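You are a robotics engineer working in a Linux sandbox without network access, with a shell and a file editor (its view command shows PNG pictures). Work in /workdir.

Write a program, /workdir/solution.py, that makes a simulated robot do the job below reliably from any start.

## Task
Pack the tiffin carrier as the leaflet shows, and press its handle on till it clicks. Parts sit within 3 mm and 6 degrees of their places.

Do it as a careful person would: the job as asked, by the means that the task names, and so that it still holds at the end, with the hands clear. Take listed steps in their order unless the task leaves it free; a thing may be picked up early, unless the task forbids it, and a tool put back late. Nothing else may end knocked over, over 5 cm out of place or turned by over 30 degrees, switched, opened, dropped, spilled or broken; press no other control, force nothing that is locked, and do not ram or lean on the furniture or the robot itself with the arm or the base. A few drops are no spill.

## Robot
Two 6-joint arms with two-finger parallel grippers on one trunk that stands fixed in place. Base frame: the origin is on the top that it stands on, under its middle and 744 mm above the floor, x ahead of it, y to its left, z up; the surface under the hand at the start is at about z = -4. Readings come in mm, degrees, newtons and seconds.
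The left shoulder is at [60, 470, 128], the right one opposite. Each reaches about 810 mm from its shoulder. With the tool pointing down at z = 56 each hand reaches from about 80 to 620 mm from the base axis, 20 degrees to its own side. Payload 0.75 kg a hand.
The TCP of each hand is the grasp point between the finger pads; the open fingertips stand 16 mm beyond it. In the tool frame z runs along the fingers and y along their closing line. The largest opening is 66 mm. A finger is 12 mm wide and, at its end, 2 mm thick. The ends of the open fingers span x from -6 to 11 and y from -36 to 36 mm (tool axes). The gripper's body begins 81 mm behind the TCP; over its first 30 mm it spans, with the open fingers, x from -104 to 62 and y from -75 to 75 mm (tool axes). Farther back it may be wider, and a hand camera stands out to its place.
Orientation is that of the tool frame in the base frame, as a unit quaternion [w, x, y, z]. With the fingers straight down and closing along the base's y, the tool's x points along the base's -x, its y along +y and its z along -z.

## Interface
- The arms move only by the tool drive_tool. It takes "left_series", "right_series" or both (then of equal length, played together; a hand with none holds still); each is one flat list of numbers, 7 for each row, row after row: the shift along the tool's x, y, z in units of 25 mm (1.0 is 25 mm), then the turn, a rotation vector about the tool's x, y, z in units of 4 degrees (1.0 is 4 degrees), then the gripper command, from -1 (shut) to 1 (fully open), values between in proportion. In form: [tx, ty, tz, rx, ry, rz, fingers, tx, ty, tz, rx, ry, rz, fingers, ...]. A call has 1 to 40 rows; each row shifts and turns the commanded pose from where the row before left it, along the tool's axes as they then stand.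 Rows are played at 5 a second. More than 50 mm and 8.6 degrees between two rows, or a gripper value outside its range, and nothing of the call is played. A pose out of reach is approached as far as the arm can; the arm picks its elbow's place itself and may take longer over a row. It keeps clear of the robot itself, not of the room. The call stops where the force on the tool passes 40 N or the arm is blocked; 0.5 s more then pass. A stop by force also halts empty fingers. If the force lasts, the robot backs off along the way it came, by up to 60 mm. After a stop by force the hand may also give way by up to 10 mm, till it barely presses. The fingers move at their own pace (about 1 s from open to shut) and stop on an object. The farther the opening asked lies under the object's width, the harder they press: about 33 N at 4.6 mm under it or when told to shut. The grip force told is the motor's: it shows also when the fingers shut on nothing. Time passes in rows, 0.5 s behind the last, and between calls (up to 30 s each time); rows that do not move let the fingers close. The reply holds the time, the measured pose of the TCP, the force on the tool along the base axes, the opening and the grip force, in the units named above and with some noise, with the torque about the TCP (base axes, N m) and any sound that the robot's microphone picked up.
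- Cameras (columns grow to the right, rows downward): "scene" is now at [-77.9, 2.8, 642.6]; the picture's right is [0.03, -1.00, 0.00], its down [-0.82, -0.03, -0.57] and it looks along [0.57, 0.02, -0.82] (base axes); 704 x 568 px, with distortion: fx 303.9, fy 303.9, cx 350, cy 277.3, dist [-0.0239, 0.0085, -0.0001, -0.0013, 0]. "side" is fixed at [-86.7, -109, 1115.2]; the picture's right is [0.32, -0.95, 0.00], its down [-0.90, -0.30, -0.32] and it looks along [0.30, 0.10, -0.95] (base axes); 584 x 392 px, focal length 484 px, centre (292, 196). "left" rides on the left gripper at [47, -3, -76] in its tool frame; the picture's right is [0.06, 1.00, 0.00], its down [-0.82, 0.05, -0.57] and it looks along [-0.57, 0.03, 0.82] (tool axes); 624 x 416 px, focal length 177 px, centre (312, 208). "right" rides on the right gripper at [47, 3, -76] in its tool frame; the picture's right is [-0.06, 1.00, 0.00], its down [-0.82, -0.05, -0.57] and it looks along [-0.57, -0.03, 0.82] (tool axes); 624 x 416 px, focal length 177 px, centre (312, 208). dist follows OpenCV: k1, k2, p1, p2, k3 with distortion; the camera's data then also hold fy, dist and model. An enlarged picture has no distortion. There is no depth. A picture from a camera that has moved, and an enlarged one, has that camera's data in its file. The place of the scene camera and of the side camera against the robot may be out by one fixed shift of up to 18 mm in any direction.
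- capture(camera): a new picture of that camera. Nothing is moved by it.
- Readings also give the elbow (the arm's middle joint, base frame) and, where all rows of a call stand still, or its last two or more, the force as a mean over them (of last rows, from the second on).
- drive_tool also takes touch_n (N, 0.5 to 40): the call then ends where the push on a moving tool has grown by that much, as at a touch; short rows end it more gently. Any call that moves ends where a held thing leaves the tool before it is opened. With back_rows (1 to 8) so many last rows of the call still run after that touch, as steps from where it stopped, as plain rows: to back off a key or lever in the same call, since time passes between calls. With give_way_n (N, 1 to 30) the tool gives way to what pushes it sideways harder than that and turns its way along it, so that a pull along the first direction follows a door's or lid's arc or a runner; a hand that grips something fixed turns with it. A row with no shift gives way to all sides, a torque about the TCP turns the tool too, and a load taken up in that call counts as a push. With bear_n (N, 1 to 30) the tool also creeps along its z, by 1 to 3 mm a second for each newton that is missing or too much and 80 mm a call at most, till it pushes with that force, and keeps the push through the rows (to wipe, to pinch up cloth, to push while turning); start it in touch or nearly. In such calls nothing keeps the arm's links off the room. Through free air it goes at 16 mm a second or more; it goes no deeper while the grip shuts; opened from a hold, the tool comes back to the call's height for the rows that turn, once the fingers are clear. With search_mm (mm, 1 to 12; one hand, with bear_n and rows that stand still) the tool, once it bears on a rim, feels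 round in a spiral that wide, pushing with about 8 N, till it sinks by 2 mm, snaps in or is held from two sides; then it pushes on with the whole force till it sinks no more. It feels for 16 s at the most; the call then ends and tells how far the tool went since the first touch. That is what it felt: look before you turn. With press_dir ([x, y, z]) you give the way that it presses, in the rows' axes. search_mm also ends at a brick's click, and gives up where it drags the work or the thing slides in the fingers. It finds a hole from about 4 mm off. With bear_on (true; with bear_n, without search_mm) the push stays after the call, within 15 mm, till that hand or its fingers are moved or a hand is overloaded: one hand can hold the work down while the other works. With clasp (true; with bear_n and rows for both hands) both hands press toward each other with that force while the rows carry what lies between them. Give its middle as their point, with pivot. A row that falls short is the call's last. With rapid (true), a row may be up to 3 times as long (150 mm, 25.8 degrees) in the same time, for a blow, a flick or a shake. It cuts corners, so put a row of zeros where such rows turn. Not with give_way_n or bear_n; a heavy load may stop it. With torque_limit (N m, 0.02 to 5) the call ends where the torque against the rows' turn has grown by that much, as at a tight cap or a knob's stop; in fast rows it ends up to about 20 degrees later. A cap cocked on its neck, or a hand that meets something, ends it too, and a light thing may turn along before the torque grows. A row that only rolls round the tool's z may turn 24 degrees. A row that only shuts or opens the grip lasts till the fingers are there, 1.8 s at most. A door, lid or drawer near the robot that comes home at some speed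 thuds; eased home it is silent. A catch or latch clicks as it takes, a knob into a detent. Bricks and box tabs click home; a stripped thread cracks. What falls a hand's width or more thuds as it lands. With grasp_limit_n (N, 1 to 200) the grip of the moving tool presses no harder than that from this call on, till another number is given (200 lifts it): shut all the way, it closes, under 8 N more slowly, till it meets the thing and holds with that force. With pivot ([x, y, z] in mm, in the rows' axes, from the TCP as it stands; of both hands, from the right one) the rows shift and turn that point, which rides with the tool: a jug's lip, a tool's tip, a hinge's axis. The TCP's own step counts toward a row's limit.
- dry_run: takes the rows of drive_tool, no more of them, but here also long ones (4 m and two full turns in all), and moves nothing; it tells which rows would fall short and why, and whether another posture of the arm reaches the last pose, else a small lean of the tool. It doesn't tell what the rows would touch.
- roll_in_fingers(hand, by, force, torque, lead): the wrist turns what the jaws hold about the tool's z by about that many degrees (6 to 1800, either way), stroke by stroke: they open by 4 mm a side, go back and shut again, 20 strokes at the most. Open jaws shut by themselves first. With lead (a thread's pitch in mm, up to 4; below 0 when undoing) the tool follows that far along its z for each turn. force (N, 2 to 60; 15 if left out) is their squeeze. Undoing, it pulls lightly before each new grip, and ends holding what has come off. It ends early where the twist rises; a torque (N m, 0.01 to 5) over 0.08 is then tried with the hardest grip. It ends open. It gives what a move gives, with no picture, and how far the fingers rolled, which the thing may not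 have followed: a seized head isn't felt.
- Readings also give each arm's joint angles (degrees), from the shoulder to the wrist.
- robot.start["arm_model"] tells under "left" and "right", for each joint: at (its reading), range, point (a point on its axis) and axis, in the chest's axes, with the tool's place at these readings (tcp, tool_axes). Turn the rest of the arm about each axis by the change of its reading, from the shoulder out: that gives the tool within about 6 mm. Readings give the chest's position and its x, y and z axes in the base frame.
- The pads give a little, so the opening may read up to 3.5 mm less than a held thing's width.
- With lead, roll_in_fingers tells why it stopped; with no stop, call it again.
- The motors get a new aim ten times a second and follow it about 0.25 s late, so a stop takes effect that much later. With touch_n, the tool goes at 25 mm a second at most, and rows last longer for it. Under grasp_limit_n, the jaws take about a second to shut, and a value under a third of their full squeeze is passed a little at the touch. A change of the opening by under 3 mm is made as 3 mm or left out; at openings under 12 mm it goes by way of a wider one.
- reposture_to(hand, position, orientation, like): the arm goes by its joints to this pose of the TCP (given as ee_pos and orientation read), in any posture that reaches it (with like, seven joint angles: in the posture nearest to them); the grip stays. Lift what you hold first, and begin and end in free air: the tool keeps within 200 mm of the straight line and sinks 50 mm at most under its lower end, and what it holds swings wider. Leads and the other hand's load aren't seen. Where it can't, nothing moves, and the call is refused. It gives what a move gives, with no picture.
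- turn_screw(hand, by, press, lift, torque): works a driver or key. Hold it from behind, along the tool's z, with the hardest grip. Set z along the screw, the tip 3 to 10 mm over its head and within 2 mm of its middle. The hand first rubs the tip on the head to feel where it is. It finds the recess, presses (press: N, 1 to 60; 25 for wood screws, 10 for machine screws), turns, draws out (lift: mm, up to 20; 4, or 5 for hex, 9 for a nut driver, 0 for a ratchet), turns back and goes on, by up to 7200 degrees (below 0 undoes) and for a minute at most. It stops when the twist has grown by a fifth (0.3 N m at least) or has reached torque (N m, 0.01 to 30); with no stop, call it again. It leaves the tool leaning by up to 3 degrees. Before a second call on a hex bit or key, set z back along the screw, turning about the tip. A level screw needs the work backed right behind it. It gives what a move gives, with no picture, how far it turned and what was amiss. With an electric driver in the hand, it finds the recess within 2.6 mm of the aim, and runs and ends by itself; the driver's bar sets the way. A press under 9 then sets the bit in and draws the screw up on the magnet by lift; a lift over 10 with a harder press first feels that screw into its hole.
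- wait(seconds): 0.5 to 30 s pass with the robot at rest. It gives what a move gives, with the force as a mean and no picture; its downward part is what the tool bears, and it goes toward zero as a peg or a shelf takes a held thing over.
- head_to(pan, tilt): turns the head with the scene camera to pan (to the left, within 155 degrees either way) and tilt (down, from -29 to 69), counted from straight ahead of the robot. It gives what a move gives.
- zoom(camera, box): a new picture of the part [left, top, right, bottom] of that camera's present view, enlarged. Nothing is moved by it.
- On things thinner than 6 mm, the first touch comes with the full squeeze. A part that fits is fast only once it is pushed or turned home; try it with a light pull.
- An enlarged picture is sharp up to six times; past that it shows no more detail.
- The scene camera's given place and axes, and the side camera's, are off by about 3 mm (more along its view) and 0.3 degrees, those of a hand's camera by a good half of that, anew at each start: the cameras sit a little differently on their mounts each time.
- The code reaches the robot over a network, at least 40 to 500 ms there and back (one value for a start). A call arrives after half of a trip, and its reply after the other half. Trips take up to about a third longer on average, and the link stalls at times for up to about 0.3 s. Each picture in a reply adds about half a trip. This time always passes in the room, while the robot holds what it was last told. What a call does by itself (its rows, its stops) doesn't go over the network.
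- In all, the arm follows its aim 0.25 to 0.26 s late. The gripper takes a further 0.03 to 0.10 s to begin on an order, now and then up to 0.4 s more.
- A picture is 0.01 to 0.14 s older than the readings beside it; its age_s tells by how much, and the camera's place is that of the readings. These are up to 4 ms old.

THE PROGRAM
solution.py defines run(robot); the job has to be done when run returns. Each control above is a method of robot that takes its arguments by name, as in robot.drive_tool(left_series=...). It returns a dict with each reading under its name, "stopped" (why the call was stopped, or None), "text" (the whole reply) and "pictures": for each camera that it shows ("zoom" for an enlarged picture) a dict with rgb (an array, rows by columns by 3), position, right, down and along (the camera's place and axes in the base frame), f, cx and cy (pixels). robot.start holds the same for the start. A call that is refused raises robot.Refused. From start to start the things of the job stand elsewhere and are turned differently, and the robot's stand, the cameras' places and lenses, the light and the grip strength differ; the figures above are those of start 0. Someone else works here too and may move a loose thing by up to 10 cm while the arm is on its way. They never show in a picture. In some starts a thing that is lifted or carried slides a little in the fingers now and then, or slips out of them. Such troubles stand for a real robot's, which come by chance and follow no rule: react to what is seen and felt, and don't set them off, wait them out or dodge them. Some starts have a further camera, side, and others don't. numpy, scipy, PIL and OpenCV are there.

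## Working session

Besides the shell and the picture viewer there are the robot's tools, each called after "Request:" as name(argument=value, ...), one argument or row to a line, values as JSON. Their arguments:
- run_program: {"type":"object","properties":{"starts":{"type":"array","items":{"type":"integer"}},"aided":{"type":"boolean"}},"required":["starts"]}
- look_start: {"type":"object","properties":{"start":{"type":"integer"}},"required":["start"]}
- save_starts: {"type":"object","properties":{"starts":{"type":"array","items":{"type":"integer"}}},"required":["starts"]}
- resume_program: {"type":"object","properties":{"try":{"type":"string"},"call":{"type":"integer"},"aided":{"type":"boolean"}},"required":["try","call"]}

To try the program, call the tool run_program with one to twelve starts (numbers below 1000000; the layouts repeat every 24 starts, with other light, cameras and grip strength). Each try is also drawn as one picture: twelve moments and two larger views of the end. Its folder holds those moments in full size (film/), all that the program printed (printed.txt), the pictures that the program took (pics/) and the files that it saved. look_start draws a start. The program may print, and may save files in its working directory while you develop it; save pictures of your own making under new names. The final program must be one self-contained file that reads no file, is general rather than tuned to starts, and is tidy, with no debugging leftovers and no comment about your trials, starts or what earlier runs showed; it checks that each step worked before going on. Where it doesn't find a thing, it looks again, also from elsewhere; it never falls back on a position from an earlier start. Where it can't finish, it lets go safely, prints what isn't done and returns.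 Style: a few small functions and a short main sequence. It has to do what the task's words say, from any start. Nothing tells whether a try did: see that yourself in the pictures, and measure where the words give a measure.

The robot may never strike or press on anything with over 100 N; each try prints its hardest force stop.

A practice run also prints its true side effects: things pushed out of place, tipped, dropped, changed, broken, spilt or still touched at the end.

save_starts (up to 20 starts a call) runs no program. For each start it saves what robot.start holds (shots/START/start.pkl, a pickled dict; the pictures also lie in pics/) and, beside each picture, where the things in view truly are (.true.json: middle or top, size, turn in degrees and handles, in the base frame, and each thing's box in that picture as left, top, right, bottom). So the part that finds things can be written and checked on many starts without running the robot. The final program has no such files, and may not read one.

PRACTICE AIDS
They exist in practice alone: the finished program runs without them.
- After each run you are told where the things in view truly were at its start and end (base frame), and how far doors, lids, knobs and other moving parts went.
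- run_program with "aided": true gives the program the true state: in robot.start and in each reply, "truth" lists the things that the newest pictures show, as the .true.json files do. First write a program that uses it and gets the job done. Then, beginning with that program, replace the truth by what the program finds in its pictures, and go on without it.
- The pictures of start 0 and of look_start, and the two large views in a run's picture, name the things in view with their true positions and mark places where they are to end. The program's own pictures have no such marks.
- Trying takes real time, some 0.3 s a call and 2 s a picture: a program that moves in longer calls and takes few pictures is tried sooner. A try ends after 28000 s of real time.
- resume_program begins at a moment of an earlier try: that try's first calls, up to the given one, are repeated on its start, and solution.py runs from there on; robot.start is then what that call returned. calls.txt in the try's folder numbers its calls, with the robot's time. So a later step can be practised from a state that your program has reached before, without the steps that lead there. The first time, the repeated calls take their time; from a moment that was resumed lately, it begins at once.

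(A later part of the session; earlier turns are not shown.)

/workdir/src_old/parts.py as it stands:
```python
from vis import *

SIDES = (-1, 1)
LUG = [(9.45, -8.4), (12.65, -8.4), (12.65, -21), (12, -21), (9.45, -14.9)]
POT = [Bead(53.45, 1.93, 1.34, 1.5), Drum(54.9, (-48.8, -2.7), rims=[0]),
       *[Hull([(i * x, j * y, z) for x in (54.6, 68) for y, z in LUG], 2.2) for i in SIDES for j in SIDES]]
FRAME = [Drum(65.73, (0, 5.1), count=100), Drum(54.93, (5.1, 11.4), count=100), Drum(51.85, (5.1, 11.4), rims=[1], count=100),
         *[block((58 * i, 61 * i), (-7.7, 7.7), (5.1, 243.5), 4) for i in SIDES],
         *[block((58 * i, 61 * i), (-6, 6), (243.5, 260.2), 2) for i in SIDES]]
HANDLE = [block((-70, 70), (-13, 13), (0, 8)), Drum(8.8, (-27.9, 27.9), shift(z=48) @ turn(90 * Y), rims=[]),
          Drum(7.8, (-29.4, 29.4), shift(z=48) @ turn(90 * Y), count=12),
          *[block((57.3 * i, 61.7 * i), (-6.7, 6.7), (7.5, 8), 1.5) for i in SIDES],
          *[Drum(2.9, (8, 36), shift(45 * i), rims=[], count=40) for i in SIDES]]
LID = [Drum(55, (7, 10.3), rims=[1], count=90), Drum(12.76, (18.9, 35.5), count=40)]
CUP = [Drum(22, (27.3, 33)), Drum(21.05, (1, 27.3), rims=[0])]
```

```bash
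cd /workdir && cat src/geo.py src/vis.py src/parts.py
```

```text
from copy import copy
from functools import lru_cache
from itertools import product

import cv2
import numpy as np
from scipy import ndimage
from scipy.optimize import least_squares
from scipy.spatial import ConvexHull
from scipy.spatial.transform import Rotation

X, Y, Z = np.eye(3)
SIDES = (-1, 1)


class Trouble(Exception):
    """A step did not work out."""


# ---------------------------------------------------------------- poses (4 x 4; mm and degrees)

def shift(x=0.0, y=0.0, z=0.0):
    pose = np.eye(4)
    pose[:3, 3] = x, y, z
    return pose


def turn(vector):
    pose = np.eye(4)
    pose[:3, :3] = cv2.Rodrigues(np.radians(np.asarray(vector, float)))[0]
    return pose


def nudge(twist):
    return shift(*twist[:3]) @ turn(twist[3:])


def leaning(point, heading, lean):
    """A tool pose whose fingers point down and, by lean, toward heading."""
    return shift(*point) @ turn(heading * Z) @ turn((180 - lean) * Y)


def inv(pose):
    return np.linalg.inv(pose)


def norm(vectors):
    return np.linalg.norm(vectors, axis=-1)


def unit(vectors):
    return vectors / (norm(vectors)[..., None] + 1e-12)


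def apply(pose, points):
    return np.asarray(points, float) @ pose[:3, :3].T + pose[:3, 3]


def rotvec(pose):
    return Rotation.from_matrix(pose[:3, :3]).as_rotvec(degrees=True)


def bearing(vector):
    return np.degrees(np.arctan2(vector[1], vector[0]))


def tilt(pose):
    return np.degrees(np.arccos(np.clip(pose[2, 2], -1, 1)))


def wrap(angle, period=360):
    return (angle + period / 2) % period - period / 2


def about(point, vector):
    """A turn about a point."""
    return shift(*point) @ turn(vector) @ shift(*-point)


def levelling(pose):
    """The turn about a pose's origin that sets it upright."""
    return about(pose[:3, 3], tilt(pose) * unit(np.cross(pose[:3, 2], Z)))


def line(a, b):
    """Poses on the straight way from just after a up to b."""
    step = inv(a) @ b
    twist = np.r_[step[:3, 3], rotvec(step)]
    count = int(max(norm(twist[:3]) / 12, norm(twist[3:]) / 4)) + 1
    return [a @ nudge(twist * (i + 1) / count) for i in range(count)]
from geo import *


# ---------------------------------------------------------------- shapes: their edges and what they hide

def circle(radius, z, count):
    """Points round the z axis, and the tangents there."""
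    angle = (np.arange(count) + 0.5) * 2 * np.pi / count
    out = np.stack([np.cos(angle), np.sin(angle), 0 * angle], 1)
    return radius * out + z * Z, np.cross(Z, out)


def segment(a, b, count):
    part = (np.arange(count)[:, None] + 0.7) / (count + 0.4)
    return a + part * (b - a), np.tile(unit(b - a), (count, 1))


def edge(points, tangents, aside=0.0, shade=0.0):
    """Rows of point, tangent, mm to one side in the picture, and the side that is lighter (0: either)."""
    return np.c_[points, tangents, np.full(len(points), aside), np.full(len(points), shade)]


class Hull:
    """A convex solid with these corners, and edge points pitch apart. It hides all within halo of it."""

    def __init__(self, corners, pitch=3.0, halo=-0.1):
        hull, found = ConvexHull(np.array(corners, float)), []
        self.planes, self.pose, self.halo = np.unique(hull.equations.round(6), axis=0), np.eye(4), halo
        for i, neighbours in enumerate(hull.neighbors):
            for j in neighbours[neighbours > i]:
                if hull.equations[i, :3] @ hull.equations[j, :3] < 0.85:
                    a, b = hull.points[np.intersect1d(hull.simplices[i], hull.simplices[j])]
                    found.append(edge(*segment(a, b, round(norm(b - a) / pitch))))
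        self.creases = np.vstack(found)
        self.points = np.vstack([hull.points, self.creases[::3, :3]])

    def edges(self, eye):
        return self.creases

    def span(self, points, rays):
        """From where to where each ray runs inside the shape."""
        rate = self.planes[:, :3] @ rays.T
        meets = -(self.planes[:, :3] @ points.T + self.planes[:, 3:] - self.halo) / rate
        return np.where(rate < 0, meets, -np.inf).max(0), np.where(rate > 0, meets, np.inf).min(0)

    def distance(self, points):
        return (self.planes[:, :3] @ points.T + self.planes[:, 3:]).max(0)


def block(x, y, z, *more):
    return Hull(list(product(x, y, z)), *more)


class Drum:
    """A cylinder about z; rims tells which of its two ends show as edges."""

    def __init__(self, radius, z, pose=np.eye(4), rims=(0, 1), count=60):
        self.radius, self.z, self.pose, self.count = radius, z, pose, count
        self.rims = [edge(*circle(radius, z[k], count)) for k in rims]
        self.points = np.vstack([circle(radius, height, count // 2)[0] for height in np.arange(z[1], z[0], -20)])

    def edges(self, eye):
        spread = np.degrees(np.arccos(min(1, self.radius / norm(eye[:2]))))
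        feet = [apply(turn((bearing(eye) + side * spread) * Z), self.radius * X) for side in SIDES]
        count = int(np.ptp(self.z) / 2.5) if np.ptp(self.z) > 12 else 0
        return np.vstack(self.rims + [edge(*segment(foot + self.z[0] * Z, foot + self.z[1] * Z, count)) for foot in feet])

    def face(self, eye):
        """Some points on the side that is turned to the eye."""
        return np.array([apply(turn((bearing(eye) + angle) * Z), [self.radius, 0, np.interp(part, (0, 1), self.z)])
                         for angle in (-30, 0, 30) for part in (0.3, 0.7)])

    def span(self, points, rays):
        flat = np.sum(rays[:, :2] ** 2, 1)
        middle = -np.sum(points[:, :2] * rays[:, :2], 1) / flat
        half = np.sqrt(np.maximum(0, middle**2 - (norm(points[:, :2]) ** 2 - (self.radius - 0.1) ** 2) / flat))
        ends = np.sort([(z - points[:, 2]) / rays[:, 2] for z in (self.z[0] + 0.1, self.z[1] - 0.1)], 0)
        return np.maximum(middle - half, ends[0]), np.minimum(middle + half, ends[1])

    def distance(self, points):
        x, y, z = points.T
        return np.maximum(np.hypot(x, y) - self.radius, np.maximum(self.z[0] - z, z - self.z[1]))


class Bead(Drum):
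    """The dark rim of a pot: a ring of this half width and half height, with its top at z = 0."""

    def __init__(self, radius, width, height):
        super().__init__(radius - width, (-2 * height, -height))
        self.middle, self.half = circle(radius, -height, 90), (width, height)

    def edges(self, eye):
        points, tangents = self.middle
        up = abs(unit(np.cross(tangents, eye - points))[:, 2])
        aside = np.linalg.norm(np.c_[np.sqrt(1 - up**2), up] * self.half, 1.5, axis=1)
        return np.vstack([edge(points, tangents, side * aside, side) for side in SIDES])


def moved(shape, pose):
    shape = copy(shape)
    shape.pose = pose @ shape.pose
    return shape


def cloud(bodies):
    """Points all over the bodies; a body is a pair of shapes and pose."""
    return np.vstack([apply(pose @ shape.pose, shape.points) for shapes, pose in bodies for shape in shapes])


def hidden(points, eye, bodies):
    """Which of the points the bodies hide from the eye."""
    covered = np.zeros(len(points), bool)
    for shapes, pose in bodies:
        for shape in shapes:
            back = inv(pose @ shape.pose)
            local = apply(back, points)
            enter, leave = shape.span(local, apply(back, eye) - local + 1e-9)
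            covered |= (np.maximum(enter, 0) < leave) & (leave < 1)
    return covered


def edges_seen(shapes, pose, eye, others=()):
    """The edges of a body that show from the eye, in the body's axes."""
    rows = []
    for shape in shapes:
        found = shape.edges(apply(inv(pose @ shape.pose), eye))
        rows.append(np.c_[apply(shape.pose, found[:, :3]), found[:, 3:6] @ shape.pose[:3, :3].T, found[:, 6:]])
    rows = np.vstack(rows)
    return rows[~hidden(apply(pose, rows[:, :3]), eye, [(shapes, pose), *others])]


# ---------------------------------------------------------------- pictures, and fitting shapes to them

def camera_pose(picture):
    pose = shift(*picture["position"])
    pose[:3, :3] = Rotation.from_matrix(np.column_stack([picture[k] for k in ("right", "down", "along")])).as_matrix()
    return pose


class View:
    """A picture with its camera; mend carries the camera's reported place to its true one."""

    def __init__(self, picture, mend=np.eye(4)):
        self.pose, self.f = mend @ camera_pose(picture), picture["f"]
        self.eye, self.centre = self.pose[:3, 3], np.array([picture["cx"], picture["cy"]]) - 0.5
        self.rgb = cv2.GaussianBlur(np.asarray(picture["rgb"], np.float32), (0, 0), 0.7)
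        self.size = np.array(self.rgb.shape[1::-1])

    def resized(self, factor):
        small = copy(self)
        small.rgb = cv2.resize(self.rgb, None, fx=factor, fy=factor, interpolation=cv2.INTER_AREA)
        small.f, small.centre, small.size = self.f * factor, (self.centre + 0.5) * factor - 0.5, np.array(small.rgb.shape[1::-1])
        return small

    def scale(self, points):
        """Pixels to a millimetre at these points."""
        return self.f / np.maximum(1, (points - self.eye) @ self.pose[:3, 2])

    def pixels(self, points):
        return self.centre + (points - self.eye) @ self.pose[:3, :2] * self.scale(points)[..., None]

    def shows(self, points, margin=3):
        pixels = self.pixels(points)
        return np.all((pixels > margin) & (pixels < self.size - 1 - margin), -1)

    def sample(self, pixels, image):
        return cv2.remap(image, np.float32(pixels), None, cv2.INTER_LINEAR, borderMode=cv2.BORDER_REPLICATE)


class Outline:
    """The edges of a body that one view should show, and the picture's edges within reach (mm) of each."""

    def __init__(self, view, shapes, pose, others, reach):
        rows = edges_seen(shapes, pose, view.eye, others)
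        rows = rows[view.shows(apply(pose, rows[:, :3]))]
        points = apply(pose, rows[:, :3])
        self.view, self.local, self.scale, self.origin = view, rows[:, :3], view.scale(points), view.pixels(points)
        along = (view.pixels(points + 0.1 * rows[:, 3:6] @ pose[:3, :3].T) - self.origin) / 0.1
        self.normal, self.aside = unit(along)[:, ::-1] * [1, -1], rows[:, 6] * self.scale
        self.length = np.minimum(1, norm(along) / self.scale)
        if len(rows):
            self.scan(unit(along), rows[:, 7], int(reach * np.median(self.scale)) + 4)

    def scan(self, along, shade, reach):
        steps = np.arange(-reach - 2, reach + 3)
        across = self.origin[:, None] + (self.aside[:, None] + steps)[..., None] * self.normal[:, None]
        strips = np.array([self.view.sample(across + k * along[:, None], self.view.rgb) for k in (-3, -1.5, 0, 1.5, 3)])
        profile = strips.mean(0)
        slope = (profile[:, 2:] - profile[:, :-2]) / 2
        size = norm(slope) * (shade[:, None] * slope.sum(2) >= 0)
        before, here, after = size[:, :-2], size[:, 1:-1], size[:, 2:]
        clean = np.maximum(0, here - norm(strips[4] - strips[0])[:, 2:-2] / 4)
        faint = 2 + 0.015 * norm(profile[:, 2:-2])
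        self.weight = (here > before) * (here >= after) * clean**2 / (clean**2 + faint**2)
        self.offset = steps[2:-2] + np.clip((after - before) / (4 * here - 2 * before - 2 * after + 1e-6), -1, 1)

    def moved(self, pose):
        return np.sum((self.view.pixels(apply(pose, self.local)) - self.origin) * self.normal, 1)

    def pull(self, pose, blur):
        """For each edge point, the pixels to the picture's edge nearby, and how surely there is one."""
        gap = self.offset - self.moved(pose)[:, None]
        weight = self.weight * np.exp(-0.5 * (gap / np.maximum(0.9, blur * self.scale)[:, None]) ** 2)
        total = weight.sum(1)
        return (weight * gap).sum(1) / (total + 1e-9), np.minimum(1, total)


def outlines(views, shapes, pose, others, reach):
    return [o for o in (Outline(view, shapes, pose, others, reach) for view in views) if len(o.local)]


class Fit:
    """A body's pose, fitted to the views from a guess that is good to about slack (three mm, three degrees).

    Edges are looked for within about reach (mm); support is the share of them that the pictures show.
    """

    def __init__(self, shapes, guess, views, slack, others=(), reach=4.0):
        twist, stiffness = np.zeros(6), np.diag(1 / np.square(slack, dtype=float))
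        for blur in np.geomspace(reach / 2, 0.25, max(2, round(2 * np.log(2 * reach)))):
            self.outlines = outlines(views, shapes, guess @ nudge(twist), others, 3 * blur)
            probes = [guess @ nudge(twist + step) for step in 0.01 * np.eye(6)]
            slopes = [np.stack([o.moved(probe) for probe in probes], 1) / 0.01 for o in self.outlines]
            for _ in range(4):
                matrix, vector = stiffness.copy(), -stiffness @ twist
                for outline, slope in zip(self.outlines, slopes):
                    gap, outline.sure = outline.pull(guess @ nudge(twist), blur)
                    weighted = slope.T * outline.sure * outline.length / (3 + (2 * blur * outline.scale) ** 2)
                    matrix, vector = matrix + weighted @ slope, vector + weighted @ gap
                twist += np.linalg.solve(matrix, vector)
        self.pose = guess @ nudge(twist)
        self.support = sum(o.sure @ o.length for o in self.outlines) / (sum(o.length.sum() for o in self.outlines) + 10)
from vis import *


# ---------------------------------------------------------------- the carrier's parts

LUG = [(9.45, -8.4), (12.65, -8.4), (12.65, -21), (12, -21), (9.45, -14.9)]
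POT = [Bead(53.45, 1.93, 1.34), Drum(54.9, (-48.8, -2.7), rims=[0], count=90), Drum(49.5, (-57, -48.8), rims=[0])]
LUGS = [Hull([(i * x, j * y, z) for x in (54.6, 68) for y, z in LUG], 2.2) for i in SIDES for j in SIDES]
FOOT = [Drum(65.73, (0, 5.1), count=100), Drum(54.93, (5.1, 11.4), count=100), Drum(51.85, (5.1, 11.4), rims=[1], count=100)]
TIP = Hull([(i * x, j * y, z) for i in SIDES for j in SIDES for x, y, z in ((1.5, 6, 243.5), (1.5, 6, 259), (0.3, 4.8, 261))], 1.5)
UPRIGHTS = [moved(shape, shift(59.5 * i)) for i in SIDES for shape in (block((-1.5, 1.5), (-7.7, 7.7), (5.1, 243.5), 4), TIP)]
LID = [Drum(55, (7, 10.3), rims=[1], count=90), Drum(12.76, (18.9, 35.5), count=40)]
CUP = [Drum(22, (27.3, 33)), Drum(21.05, (1, 27.3), rims=[0])]
GRIP = shift(z=48) @ turn(90 * Y)
HANDLE = [block((-70, 70), (-13, 13), (0, 8)), Drum(8.8, (-27.9, 27.9), GRIP, rims=[]), Drum(7.8, (-29.4, 29.4), GRIP, count=12),
          *[block((57.3 * i, 61.7 * i), (-6.7, 6.7), (7.5, 8), 1.5) for i in SIDES],
          *[Drum(2.9, (8, 36), shift(45 * i), rims=[], count=40) for i in SIDES]]
PANELS = [block((-1, 0), (y, y + 100), (z, z + 134.5), 6) for y in (-200, -100, 0, 100) for z in (9, 143.5)]
TIPS, BOARD = 261, 10


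class Thing:
    """Something on the table.

    It is first sought by its plain shapes, in each of its attitudes, and by its paint (the drum that has it, hue, spread
    of hue, least saturation, most brightness); the details then tell how it is turned.
    """

    def __init__(self, name, plain, details=(), attitudes=([np.eye(4)],), paint=None, tilts=0.4):
        self.name, self.plain, self.details, self.attitudes, self.tilts = name, list(plain), list(details), attitudes, tilts
        self.paint, self.pose = paint, None

    @property
    def shapes(self):
        return self.plain + self.details

    @property
    def body(self):
        return self.shapes, self.pose


class Part(Thing):
    """A thing to be packed.

    It looks the same at each of its turns. The fingers come open by opening, and it is width thick between them. It goes
    into base, to the height seat, and is looked at from each of the heights stops on its way down.
    """

    def __init__(self, name, plain, details, attitudes, paint, *, turns, grasps, opening, width, base, seat, stops, play=1.5, squeeze=200):
        super().__init__(name, plain, details, attitudes, paint, tilts=5)
        self.turns, self.grasps, self.opening, self.width = [turn(angle * Z) for angle in turns], grasps, opening, width
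        self.base, self.seat, self.stops, self.play, self.squeeze = base, seat, stops, play, squeeze

    def over_base(self):
        return norm((self.pose - self.base.pose)[:2, 3]) < 50


def either_way(grasps):
    return [grasp @ turn(roll * Z) for grasp in grasps for roll in (0, 180)]


def pot(colour, paint, frame, tier):
    """A pot is pinched by its wall, at a slant that takes the hand down between the uprights."""
    seat = 62 + 50 * tier
    grasps = [turn(side * angle * Z) @ leaning((53.5, 0, -1), -90 * side, lean)
              for side in SIDES for angle in (36, 42, 48) for lean in (36, 42, 48, 54)]
    stops = [TIPS + 80, TIPS + 30, *np.linspace(TIPS - 10, seat + 14, max(2, 4 - tier))]
    return Part(colour + " pot", POT, LUGS, [[shift(z=BOARD + 55)]], (POT[1], *paint), turns=(0, 180), grasps=either_way(grasps),
                opening=40, width=4, base=frame, seat=seat, stops=stops)


def packing_list(frame):
    """The parts in the leaflet's order."""
    paints = dict(yellow=(50, 18, 0.3, 999), green=(110, 30, 0.2, 999), blue=(212, 35, 0.1, 999), pink=(4, 18, 0.25, 999))
    yellow, green, blue, pink = [pot(colour, paints[colour], frame, tier) for tier, colour in enumerate(paints)]
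    cup = Part("sauce cup", CUP, [], [[shift(z=BOARD - 2)]], (Drum(21, (0, 24)), 4, 25, 0.6, 140), turns=range(0, 360, 15),
               grasps=[leaning((0, 0, 28), 0, lean) @ shift(-1, 0, -10) for lean in (0, 10, 20, 30)],
               opening=64, width=42, base=pink, seat=-54, stops=[30, -27], play=1, squeeze=12)
    lid = Part("lid", LID, [], [[shift(z=BOARD - 2)]], (Drum(5, (24, 35)), 135, 70, 0.1, 120), turns=range(0, 360, 10),
               grasps=[leaning((0, 0, 29), 0, lean) @ shift(-1, 0, -6) for lean in (20, 30, 40, 50)],
               opening=50, width=25, base=frame, seat=205, stops=[TIPS + 22, 222])
    stands = [shift(z=BOARD - 2) @ turn(angle * Z) for angle in range(0, 180, 6)]
    lies = [shift(z=16) @ turn(angle * Z) @ turn(90 * X) for angle in range(0, 360, 6)]
    grasps = [shift(z=48) @ turn(roll * X) @ leaning((0, 0, 0), 0, lean) @ shift(-1, 0, -2)
              for roll in range(-90, 91, 15) for lean in (0, 15, 30, 45)]
    handle = Part("handle", HANDLE, [], [stands, lies], (HANDLE[1], 15, 30, 0.3, 100), turns=(0, 180), grasps=either_way(grasps),
                  opening=44, width=17, base=frame, seat=243.5, stops=[TIPS + 22, TIPS + 5], play=0.8)
    return [yellow, green, blue, cup, pink, lid, handle]
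```

```bash
cd /workdir && cat src/det.py src/arm.py src/plan.py src/devlog.py build.py L.sh sub.py x1.py
```

```text
from parts import *


# ---------------------------------------------------------------- finding things in pictures

@lru_cache(2)
def edge_maps(view):
    """For each of twelve directions, how much more clearly than its surroundings each pixel has an edge that way."""
    dy, dx = np.gradient(np.log(view.rgb + 20), axis=(0, 1))
    field = ndimage.gaussian_filter(((dx + 1j * dy) ** 2).sum(2), 0.8)
    strength, angle, maps = abs(field) / (abs(field) + 0.004), np.angle(field), []
    for k in range(12):
        clear = cv2.dilate(strength * np.exp(-5 - 5 * np.cos(angle - k * np.pi / 6)), np.ones((3, 3)))
        maps.append(np.pad((cv2.GaussianBlur(clear, (0, 0), 1) - cv2.blur(clear, (31, 31)))[1:-1, 1:-1], 1))
    return np.float32(maps)


def paint_map(view, hue, spread, saturation, brightness):
    h, s, v = cv2.split(cv2.cvtColor(view.rgb, cv2.COLOR_RGB2HSV))
    match = np.exp(-0.5 * (wrap(h - hue) / spread) ** 2) * np.minimum(1, s / saturation) ** 2 / (1 + (v / brightness) ** 6)
    return cv2.dilate(match, np.ones((3, 3)))


def painted_points(thing, pose, eye):
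    place = pose @ thing.paint[0].pose
    return apply(place, thing.paint[0].face(apply(inv(place), eye)))


def sweep(view, thing, poses, span, others=()):
    """Where the picture looks like the thing: pairs of score and pose, from the poses shifted on the level by up to span."""
    paint = paint_map(view, *thing.paint[1:]) if thing.paint and not others else None
    steps = np.array(list(product(range(-span, span, 4), range(-span, span, 4), [0])))
    found = []

    def cells(points):
        x, y, z = np.float32(apply(inv(view.pose), points)).T[..., None] + np.float32(steps @ view.pose[:3, :3]).T[:, None]
        return [np.clip(w / np.maximum(z, 1) * view.f + view.centre[i] + 0.5, 0, view.size[i] - 1).astype(int) for w, i in ((y, 1), (x, 0))]

    for pose in poses:
        rows = edges_seen(thing.plain, pose, view.eye, others)
        rows = rows[:: len(rows) // 70 + 1]
        points = apply(pose, rows[:, :3])
        along = view.pixels(points + rows[:, 3:6] @ pose[:3, :3].T) - view.pixels(points)
        score = edge_maps(view)[(np.rint(bearing(along.T) / 15).astype(int)[:, None] % 12, *cells(points))].sum(0) / (len(rows) + 1)
        if paint is not None:
            score *= paint[tuple(cells(painted_points(thing, pose, view.eye)))].mean(0)
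        peaks = ndimage.maximum_filter(score.reshape(span // 2, -1), 9).ravel()
        found += [(score[i], shift(*steps[i]) @ pose) for i in np.flatnonzero((score == peaks) & (score > 0.13))]
    return found


def best_places(found, count, apart):
    best = []
    for _, pose in sorted(found, key=lambda item: -item[0]):
        if len(best) < count and all(norm((pose - other)[:3, 3]) > apart for other in best):
            best.append(pose)
    return best


def best_fit(fits):
    return max(fits, key=lambda fit: fit.support)


def recognise(thing, guesses, views, others, turned):
    """The best fit from rough guesses, which may be turned wrongly about the thing's axis by up to so many degrees."""
    slack = (15, 15, 15, thing.tilts, thing.tilts, 5)
    fit = best_fit(Fit(thing.plain, guess, views, slack, others, 7) for guess in guesses)
    if not thing.details:
        return fit

    def promise(pose):
        return sum((o.pull(pose, 0.7)[1] - 0.35) @ o.length for o in outlines(views, thing.details, pose, [(thing.plain, pose), *others], 2))

    guesses = sorted((fit.pose @ turn(angle * Z) for angle in range(-turned, turned + 1, 2)), key=promise)
    return best_fit(Fit(thing.shapes, guess, views, slack, others, 2.5) for guess in guesses[-3:])


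def acquire(thing, guess, view, others):
    """Rough guesses at the pose of a thing that is within some centimetres and degrees of guess."""
    small = view.resized(min(1, 0.6 / view.scale(guess[:3, 3])))
    poses = [shift(z=z) @ guess @ turn(lean) for z in range(-24, 25, 8) for lean in (0 * X, 4 * X, -4 * X, 4 * Y, -4 * Y)]
    return [guess] + best_places(sweep(small, thing, poses, 40, others), 4, 7)


class Camera:
    def __init__(self, robot, name, arm=None):
        self.robot, self.name, self.arm = robot, name, arm
        self.note(robot.start)

    def note(self, reply):
        self.whole = View(reply["pictures"][self.name], inv(self.arm.reading) if self.arm else np.eye(4))

    def zoom(self, box):
        reply = self.robot.zoom(camera=self.name, box=np.ravel(box).astype(int).tolist())
        TRUTH.update({t['name']: t for t in reply.get('truth', [])})  # dev
        return View(reply["pictures"]["zoom"], self.arm.pose @ inv(self.arm.reading) if self.arm else np.eye(4))

    def look(self, points, margin=20):
        """An enlarged picture of these points, with a margin (mm) round them."""
        points, size = apply(inv(self.arm.pose), points) if self.arm else points, self.whole.size
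        pixels, margin = self.whole.pixels(points), margin * np.median(self.whole.scale(points))
        corners = np.clip([pixels.min(0) - margin, pixels.max(0) + margin], 0, size)
        half = size / 2 * max(1 / 6, *(corners[1] - corners[0]) / size)
        middle = np.clip(corners.mean(0), half, size - half)
        return self.zoom([middle - half, middle + half])

    def overview(self):
        return [self.zoom(self.whole.size * box) for box in ([(0, 0.21), (0.58, 0.79)], [(0.42, 0.21), (1, 0.79)])]


TRUTH = {}  # dev
from parts import *


# ---------------------------------------------------------------- an arm

UPPER_ARM, ELBOW_SET, FOREARM, WRIST = 305.9, 11.22, 300.0, 199.7
LOWEST, HIGHEST = np.array([-120, -100, 20, -178, -8, -178]), np.array([120, 72, 172, 178, 122, 178])
FOREARM_SHAPES = [Drum(32, (-FOREARM, 25), count=16)]


@lru_cache
def hand_shapes(opening):
    sections = [(15, (-4, 9), (0, 3)), (-52, (-26, 30), (4, 25)), (-78, (-18, 22), (4, 25))]
    fingers = [Hull([(x, side * (opening / 2 + y), z) for z, xs, ys in sections for x in xs for y in ys], 8, 2) for side in SIDES]
    boxes = [((-18, 30), 75, (-103, -78)), ((-40, 20), 20, (-140, -88)), ((-112, -40), 22, (-143, -99)), ((30, 62), 10, (-97, -74))]
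    return fingers + [block(x, (-y, y), z, 8, 6) for x, y, z in boxes] + [Drum(40, (-225, -135), count=16)]


class Arm:
    """One arm. Its poses are those of the room as the scene camera sees it.

    What its readings lack of that is learnt from pictures: offsets of its joints, and a shift and a skew for the rest.
    """

    def __init__(self, robot, side):
        self.robot, self.side, self.sign = robot, side, 1 if side == "left" else -1
        self.shoulder = np.add(robot.start["chest position"], (60, 470 * self.sign, 0))
        self.offsets, self.shift, self.skew, self.sightings = np.zeros(6), np.eye(4), np.eye(4), []
        self.lead, self.fingers, self.load, self.hold, self.clicked = np.zeros(6), 1.0, None, None, False
        self.read(robot.start)

    def read(self, reply):
        w, x, y, z = reply[self.side + "_orientation"]
        self.reading = shift(*reply[self.side + "_ee_pos"]) @ turn(Rotation.from_quat([x, y, z, w]).as_rotvec(degrees=True))
        self.opening = reply[self.side + "_grip_width"]
        rounded = np.delete(reply[self.side + "_joint angles"], 2) * [-self.sign, 1, 1, -self.sign, 1, -self.sign]
        self.angles = self.joints(self.shift @ self.reading @ self.skew, rounded) + self.offsets
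        self.reply = {k: v for k, v in reply.items() if k != 'pictures'}  # dev
        return reply

    @property
    def pose(self):
        return self.tool(self.angles)

    def mend(self, pose):
        """Takes note that the hand is truly at this pose."""
        def misses(x):
            found = [x / [12, 12, 12, 0.7, 0.7, 1, 2, 2, 2]]
            for angles, seen in self.sightings:
                tool = shift(*x[:3]) @ self.links(angles + x[3:])[1]
                found += [(seen - tool)[:3, 3] / 3, rotvec(inv(tool) @ seen) / 0.7]
            return np.concatenate(found)

        self.sightings.append((self.angles - self.offsets, pose))
        self.offsets = least_squares(misses, np.zeros(9), loss="soft_l1", f_scale=2).x[3:]
        self.angles = self.sightings[-1][0] + self.offsets
        tool = self.links(self.angles)[1]
        self.shift = shift(*(pose - tool)[:3, 3])
        self.skew = inv(self.shift @ tool) @ pose
        log('  mend', self.side, self.offsets, self.shift[:3, 3], rotvec(self.skew))  # dev

    def links(self, q):
        """The end of the forearm and the tool, as they would read at these joint angles."""
        elbow = shift(*self.shoulder) @ turn(q[0] * Z) @ turn((q[1] + ELBOW_SET) * Y) @ shift(z=UPPER_ARM)
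        forearm = elbow @ turn((q[2] - ELBOW_SET) * Y) @ shift(z=FOREARM)
        return forearm, forearm @ turn(q[3] * Z) @ turn(q[4] * Y) @ turn(q[5] * Z) @ shift(z=WRIST)

    def tool(self, q):
        return self.shift @ self.links(q)[1] @ self.skew

    def joints(self, pose, near=None):
        """The joint angles for a pose: those nearest to near, else those with the wrist bent forward."""
        pose = inv(self.shift) @ pose @ inv(self.skew)
        wrist = pose[:3, 3] - WRIST * pose[:3, 2] - self.shoulder
        reach = norm(wrist)
        bend = np.arccos(np.clip((reach**2 - UPPER_ARM**2 - FOREARM**2) / (2 * UPPER_ARM * FOREARM), -1, 1))
        lean = np.arccos(wrist[2] / reach) - np.arctan2(FOREARM * np.sin(bend), UPPER_ARM + FOREARM * np.cos(bend))
        lean, bend = np.degrees([lean, bend])
        rest = turn(-(lean + bend) * Y) @ turn(-bearing(wrist) * Z) @ pose
        q = np.array([bearing(wrist), lean - ELBOW_SET, bend + ELBOW_SET, bearing(rest[:2, 2]), tilt(rest), bearing(rest[2, :2] * [-1, 1])])
        if near is None:
            return q
        return near + min(wrap(q - near), wrap(q * [1, 1, 1, 1, -1, 1] + [0, 0, 0, 180, 0, 180] - near), key=norm)

    def trace(self, poses, start):
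        """The joint angles along a row of poses."""
        path = [start]
        for pose in poses:
            path.append(self.joints(pose, path[-1]))

    def bodies(self, q=None, opening=None):
        forearm, tool = self.links(self.angles if q is None else q)
        return [(hand_shapes(round(opening or self.opening)), self.shift @ tool @ self.skew), (FOREARM_SHAPES, self.shift @ forearm)]

    def friction(self, q):
        """By how many degrees each joint's command has to lead before the joint moves."""
        reach = norm((self.links(q)[1][:3, 3] - self.shoulder)[:2])
        return np.array([0.1, reach / 640, 0.4, 0.15, 0.2, 0.08])

    def drive(self, steps, **options):
        rows = [np.r_[step[:3, 3] / 25, rotvec(step) / 4, self.fingers] for step in steps]
        reply = self.read(self.robot.drive_tool(**{self.side + "_series": np.ravel(rows).tolist()}, **options))
        [log('  TEXT', l) for l in reply['text'].split('\n') if not l.startswith(('left', 'right', 'time', 'chest', 'head'))]  # dev
        self.clicked |= "click" in reply["text"]
        if reply["stopped"]:
            self.lead = np.zeros(6)
            raise Trouble(f"the {self.side} arm was stopped: {reply['stopped']}")

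    def follow(self, path, speed):
        """Moves along a path of joint angles at up to speed (mm a row), easing in and out."""
        tools = [self.tool(q) for q in path]
        pace = [max(norm((b - a)[:3, 3]) / speed, norm(rotvec(inv(a) @ b)) / 6.5) for a, b in zip(tools, tools[1:])]
        clock = np.r_[0, np.cumsum(np.maximum(pace, abs(np.diff(path, axis=0)).max(1) / 9) + 1e-6)]
        part = np.linspace(0, 1, int(1.5 * clock[-1]) + 3)
        aims = np.array([np.interp(clock[-1] * part**2 * (3 - 2 * part), clock, joint) for joint in (path - self.offsets).T]).T
        commands = [self.links(aims[0] + self.lead)[1]]
        for before, aim in zip(aims, aims[1:]):
            friction = self.friction(aim)
            self.lead = np.clip(self.lead + friction * np.clip(8 * (aim - before), -1, 1), -friction, friction)
            commands.append(self.links(aim + self.lead)[1])
        steps = [inv(a) @ b for a, b in zip(commands, commands[1:])]
        for first in range(0, len(steps), 40):
            self.drive(steps[first:first + 40])

    def move(self, pose, speed=15, within=2.0, tries=3):
        """Moves straight to a pose, and makes up for what the soft joints fall short of it; the height counts less."""
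        for attempt in range(tries):
            miss = (self.pose - pose)[:3, 3]
            level = abs(miss[2]) < 1 + within
            if attempt and level and max(norm(miss[:2]), norm(rotvec(inv(pose) @ self.pose))) < within:
                break
            self.follow(self.trace(line(self.pose, shift(z=miss[2] * level) @ pose), self.angles), speed)
            log('   move', self.side, (self.pose - pose)[:3, 3], rotvec(self.pose @ inv(pose)), self.angles - self.joints(pose, self.angles), self.reply[self.side + '_ft_force'])  # dev

    def grip(self, opening, **options):
        self.fingers = opening / 33 - 1
        self.drive([np.eye(4)] * 3, **options)


def log(*a):  # dev
    with open('log.txt', 'a') as f, np.printoptions(precision=2, suppress=True, linewidth=200): print(*[round(x, 2) if isinstance(x, float) else x for x in a], file=f)  # dev
from arm import *


# ---------------------------------------------------------------- choosing grasps and ways

BACK = shift(z=-70)


class Planner:
    """Weighs an arm's ways by how near they come to the table, to other bodies and to the ends of its joints."""

    def __init__(self, arm, bodies, floor):
        self.arm, self.points, self.floor = arm, cloud(bodies), floor

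    def gap(self, shapes, pose):
        local = apply(inv(pose), self.points)
        local = local[np.sum(local**2, 1) < 300**2]
        gaps = [shape.distance(apply(inv(shape.pose), local)).min(initial=99) for shape in shapes]
        return min(gaps), cloud([(shapes, pose)])[:, 2].min() - self.floor + 8

    def risk(self, path, opening=None, load=None, hold=None):
        """Near 0 for a path with room to spare, 1 or more for one that touches something or is out of reach."""
        worst = 0.0 if abs(np.diff(path, axis=0)).max(initial=0) < 40 else 2.0
        for q in path:
            margins = np.r_[q - LOWEST, HIGHEST - q]
            if worst > 1 or margins.min() < 0:
                return 2.0
            bodies = self.arm.bodies(q, opening) + ([(load.shapes, self.arm.tool(q) @ hold)] if load else [])
            margins = np.append(margins, [self.gap(*body) for body in bodies])
            worst = max(worst, norm(np.exp(-margins / 10)))
        return worst

    def swing(self, a, b, hold):
        """The way from a to b with all joints turning evenly; what is held level at both ends is kept level."""
        path = np.linspace(a, b, int(abs((b - a) * [3, 3, 2, 1, 1, 1]).max() / 8) + 2)
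        if hold is None or max(tilt(self.arm.tool(q) @ hold) for q in (a, b)) > 8:
            return path
        tools = [self.arm.tool(q) for q in path[1:]]
        return self.arm.trace([levelling(tool @ hold) @ tool for tool in tools[:-1]] + tools[-1:], a)

    def route(self, start, pose, opening=None, load=None, hold=None):
        """The risk and the path of the best way to a pose: at once, or by a point in the free air on the arm's own side."""
        arm, goal = self.arm, self.arm.joints(pose)
        paths = [self.swing(start, goal, hold)]
        middle, high = arm.tool(paths[0][len(paths[0]) // 2]), self.floor + TIPS + 110
        places = [(*arm.tool(q)[:2, 3], z) for q in (start, goal) for z in (high - 150, high)]
        for place in places + list(product((230, 330), (180 * arm.sign, 330 * arm.sign), (high - 120, high))):
            via = arm.joints(shift(*place - middle[:3, 3]) @ middle)
            paths.append(np.vstack([self.swing(start, via, hold), self.swing(via, goal, hold)]))
        best = 9.0, 2.0, None
        for length, path in sorted(((abs(np.diff(p, axis=0) * [3, 3, 2, 1, 1, 1]).max(1).sum(), p) for p in paths), key=lambda item: item[0]):
            if length / 4000 < best[0] and abs(path[-1] - goal).max() < 1:
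                risk = self.risk(path[1:], opening, load, hold)
                best = min(best, (risk + length / 4000, risk, path), key=lambda item: item[0])
        return best[1:]

    def straight(self, poses, opening):
        """The risk of going straight from each of the poses to the next."""
        start = self.arm.joints(poses[0])
        if self.risk([start], opening) > 1:
            return 2.0
        path = self.arm.trace([pose for a, b in zip(poses, poses[1:]) for pose in line(a, b)], start)
        return self.risk(path, opening)


def lifted(part):
    """Where a part goes once it is gripped: up and out of its base, and to the level unless it lay on its side."""
    rise = part.base.pose[2, 3] + part.stops[0] + 10 - part.pose[2, 3] if part.over_base() else 85
    return shift(z=rise) @ (levelling(part.pose) if tilt(part.pose) < 30 else np.eye(4)) @ part.pose


def choose_grasp(planner, part):
    """The least risky way to take a part and to seat it: the risk, the tool in the part's axes, the part's turn in its base."""
    options = []
    for grasp in part.grasps:
        ends = []
        for spin in part.turns:
            above, seated = (part.base.pose @ shift(z=z) @ spin @ grasp for z in (part.stops[0], part.seat))
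            ends.append((planner.straight([above, seated, seated @ BACK], part.width + 10), spin))
        ends = sorted((end for end in ends if end[0] < 1), key=lambda end: end[0])[:2]
        for spin in part.turns if ends else []:
            tool = part.pose @ spin @ grasp
            risk = planner.straight([tool @ BACK, tool, lifted(part) @ spin @ grasp], part.opening)
            slant = (180 - tilt(grasp)) / 500
            options += [(risk + end + slant, spin @ grasp, last @ inv(spin)) for end, last in ends if risk < 1]
    best = 9.0, None, None
    for risk, grasp, spin in sorted(options, key=lambda option: option[0])[:12]:
        if risk + 0.15 < best[0]:
            start = planner.arm.joints(lifted(part) @ grasp)
            above = part.base.pose @ shift(z=part.stops[0]) @ spin @ grasp
            carry = planner.route(start, above, part.width, part, inv(grasp))[0]
            if carry < 1 and risk + carry < best[0]:
                best = risk + carry, grasp, spin
    return best
NAMES = {'frame': 'tiffin frame', 'leaflet': 'tiffin leaflet', 'yellow pot': 'yellow tiffin pot', 'green pot': 'green tiffin pot', 'blue pot': 'blue tiffin pot', 'pink pot': 'pink tiffin pot', 'sauce cup': 'chilli sauce cup', 'lid': 'tiffin lid', 'handle': 'carrying handle'}
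COUNT = [0]
def show(tag, thing, fit, *more):
    import os
    COUNT[0] += 1
    t = TRUTH.get(NAMES[thing.name]); tr = []
    if t:
        c = apply(fit.pose, [0, 0, -28.5 if 'pot' in thing.name else t['size'][2] / 2])
        tr = ['| true', np.array(t['centre']), t['yaw'], t['tilt'], 'err', (c - t['centre']).round(1), round(wrap(bearing(fit.pose[:2, 0]) - t['yaw'], 180), 1)]
    log(f'#{COUNT[0]}', tag, thing.name, 'sup', float(fit.support), [(len(o.sure), round(float(o.sure.mean()), 2)) for o in fit.outlines], *more, *tr)
    ims = []
    for o in fit.outlines:
        v = o.view; px = v.pixels(apply(fit.pose, o.local)) + o.aside[:, None] * o.normal
        im = np.ascontiguousarray(np.clip(v.rgb, 0, 255).astype(np.uint8))
        for p, s in zip(px, o.sure):
            cv2.circle(im, (int(p[0] * 16), int(p[1] * 16)), 16, (0, 255, 0) if s > 0.4 else (255, 0, 0), -1, cv2.LINE_AA, 4)
        if v.pose[2, 1] > 0: im = im[::-1, ::-1]
        ims.append(cv2.resize(im, (im.shape[1] * 480 // im.shape[0], 480), interpolation=cv2.INTER_AREA))
    if ims:
        os.makedirs('ov', exist_ok=True); im = np.ascontiguousarray(np.hstack(ims)[..., ::-1])
        cv2.putText(im, f'{COUNT[0]} {tag} {thing.name} {fit.support:.2f}', (5, 24), 0, 0.8, (255, 0, 255), 2)
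        cv2.imwrite(f'ov_{COUNT[0]:03d}.jpg', im)


class Counting:
    def __init__(self, robot): self.r, self.n = robot, 0
    def __getstate__(self): return {'n': self.n}
    def __setstate__(self, s): self.__dict__.update(s)
    def __getattr__(self, k):
        if k.startswith('__') or k == 'r': raise AttributeError(k)
        v = getattr(self.r, k)
        if k in ('start', 'Refused'): return v
        def call(**a):
            self.n += 1
            return v(**a)
        return call


def checkpoint(cell):
    import pickle
    things = [cell.frame, cell.leaflet, *cell.parts]
    state = dict(arms=[{k: getattr(a, k) for k in 'offsets shift skew sightings lead fingers'.split()} for a in cell.arms],
                 poses=[t.pose for t in things], loose=[t.name for t in cell.loose],
                 cams=[{k: v for k, v in c.whole.__dict__.items() if k != 'rgb'} for c in [cell.scene] + [a.camera for a in cell.arms]])
    pickle.dump(state, open(f'state{cell.robot.n}.pkl', 'wb')); log('CHECKPOINT', cell.robot.n)


def restore(robot, path):
    import pickle
    S = pickle.load(open(path, 'rb')); robot = Counting(robot); note = Camera.note; Camera.note = lambda s, r: None
    cell = Cell(robot); Camera.note = note
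    for a, s in zip(cell.arms, S['arms']): a.__dict__.update(s); a.read(robot.start)
    for t, p in zip([cell.frame, cell.leaflet, *cell.parts], S['poses']): t.pose = p
    for c, s in zip([cell.scene] + [a.camera for a in cell.arms], S['cams']): c.whole = View.__new__(View); c.whole.__dict__.update(s)
    for p in cell.parts:
        if p.name not in S['loose']: cell.loose.remove(p); p.base.plain += [moved(x, shift(z=p.seat)) for x in p.plain]
    return cell
import re,sys
final='--final' in sys.argv
out=''
for m in 'geo vis parts det arm plan job'.split():
    s=open(f'/workdir/src/{m}.py').read()
    s=re.sub(r'^from (geo|vis|parts|det|arm|plan) import \*\n','',s,flags=re.M)
    if final: s=re.sub(r'^.*# dev\n','',s,flags=re.M)
    out+=s.strip('\n')+'\n\n\n'
if not final:
    out+=open('/workdir/src/devlog.py').read()
    for a in sys.argv[1:]: out+='\n\n'+open(a).read()
open('/workdir/solution.py','w').write(re.sub(r'\n{4,}','\n\n\n',out).rstrip('\n')+'\n')
#!/bin/bash
# L.sh RUN [from-pattern]: compact log
f=$(ls -d /workdir/runs/$1*|head -1)/log.txt
sed -n "/${2:-.}/,/${3:-NEVER}/p" $f | sed 's/  */ /g; s/\[ /[/g; s/ \]/]/g; s/\. / /g; s/\.\]/]/g' | cut -c1-220
def sub(f,a,b):
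    f='/workdir/src/'+f+'.py'; s=open(f).read(); assert s.count(a)==1,(f,a,s.count(a)); open(f,'w').write(s.replace(a,b))
def run(robot):
    import pickle
    cell = Cell(robot); cell.clear_view(); D=[]
    for a,p in ((cell.arms[1],[640,0,300]),(cell.arms[0],[540,0,200])):
        T=leaning(np.add(p,[0,470*a.sign,0]),15,48); cell.travel(a,T)
        q0=a.angles.copy(); c=q0+a.lead; d=np.array([0.05,0.2,-0.1,0.08,0.08,0.08]); out=[]
        for s in [1]*14+[0,0]+[-1]*22+[0,0]+[1]*22+[-12,12,-12,12,-20,20,0,0]:
            n=max(1,abs(s)//4)
            P=[a.links(c+s*d*i/n)[1] for i in range(n+1)]; c=c+s*d
            r=a.drive([inv(x)@y for x,y in zip(P,P[1:])]+[np.eye(4)]*(10 if s==0 else 0))
            out.append(np.r_[s,c-q0,a.angles-q0,np.delete(r[a.side+"_joint angles"],2)*[-a.sign,1,1,-a.sign,1,-a.sign]-q0,r[a.side+'_ft_force'],r[a.side+'_ft_torque']])
        D.append((q0,np.array(out)))
    pickle.dump(D,open('d.pkl','wb')); print(r['text'])
```

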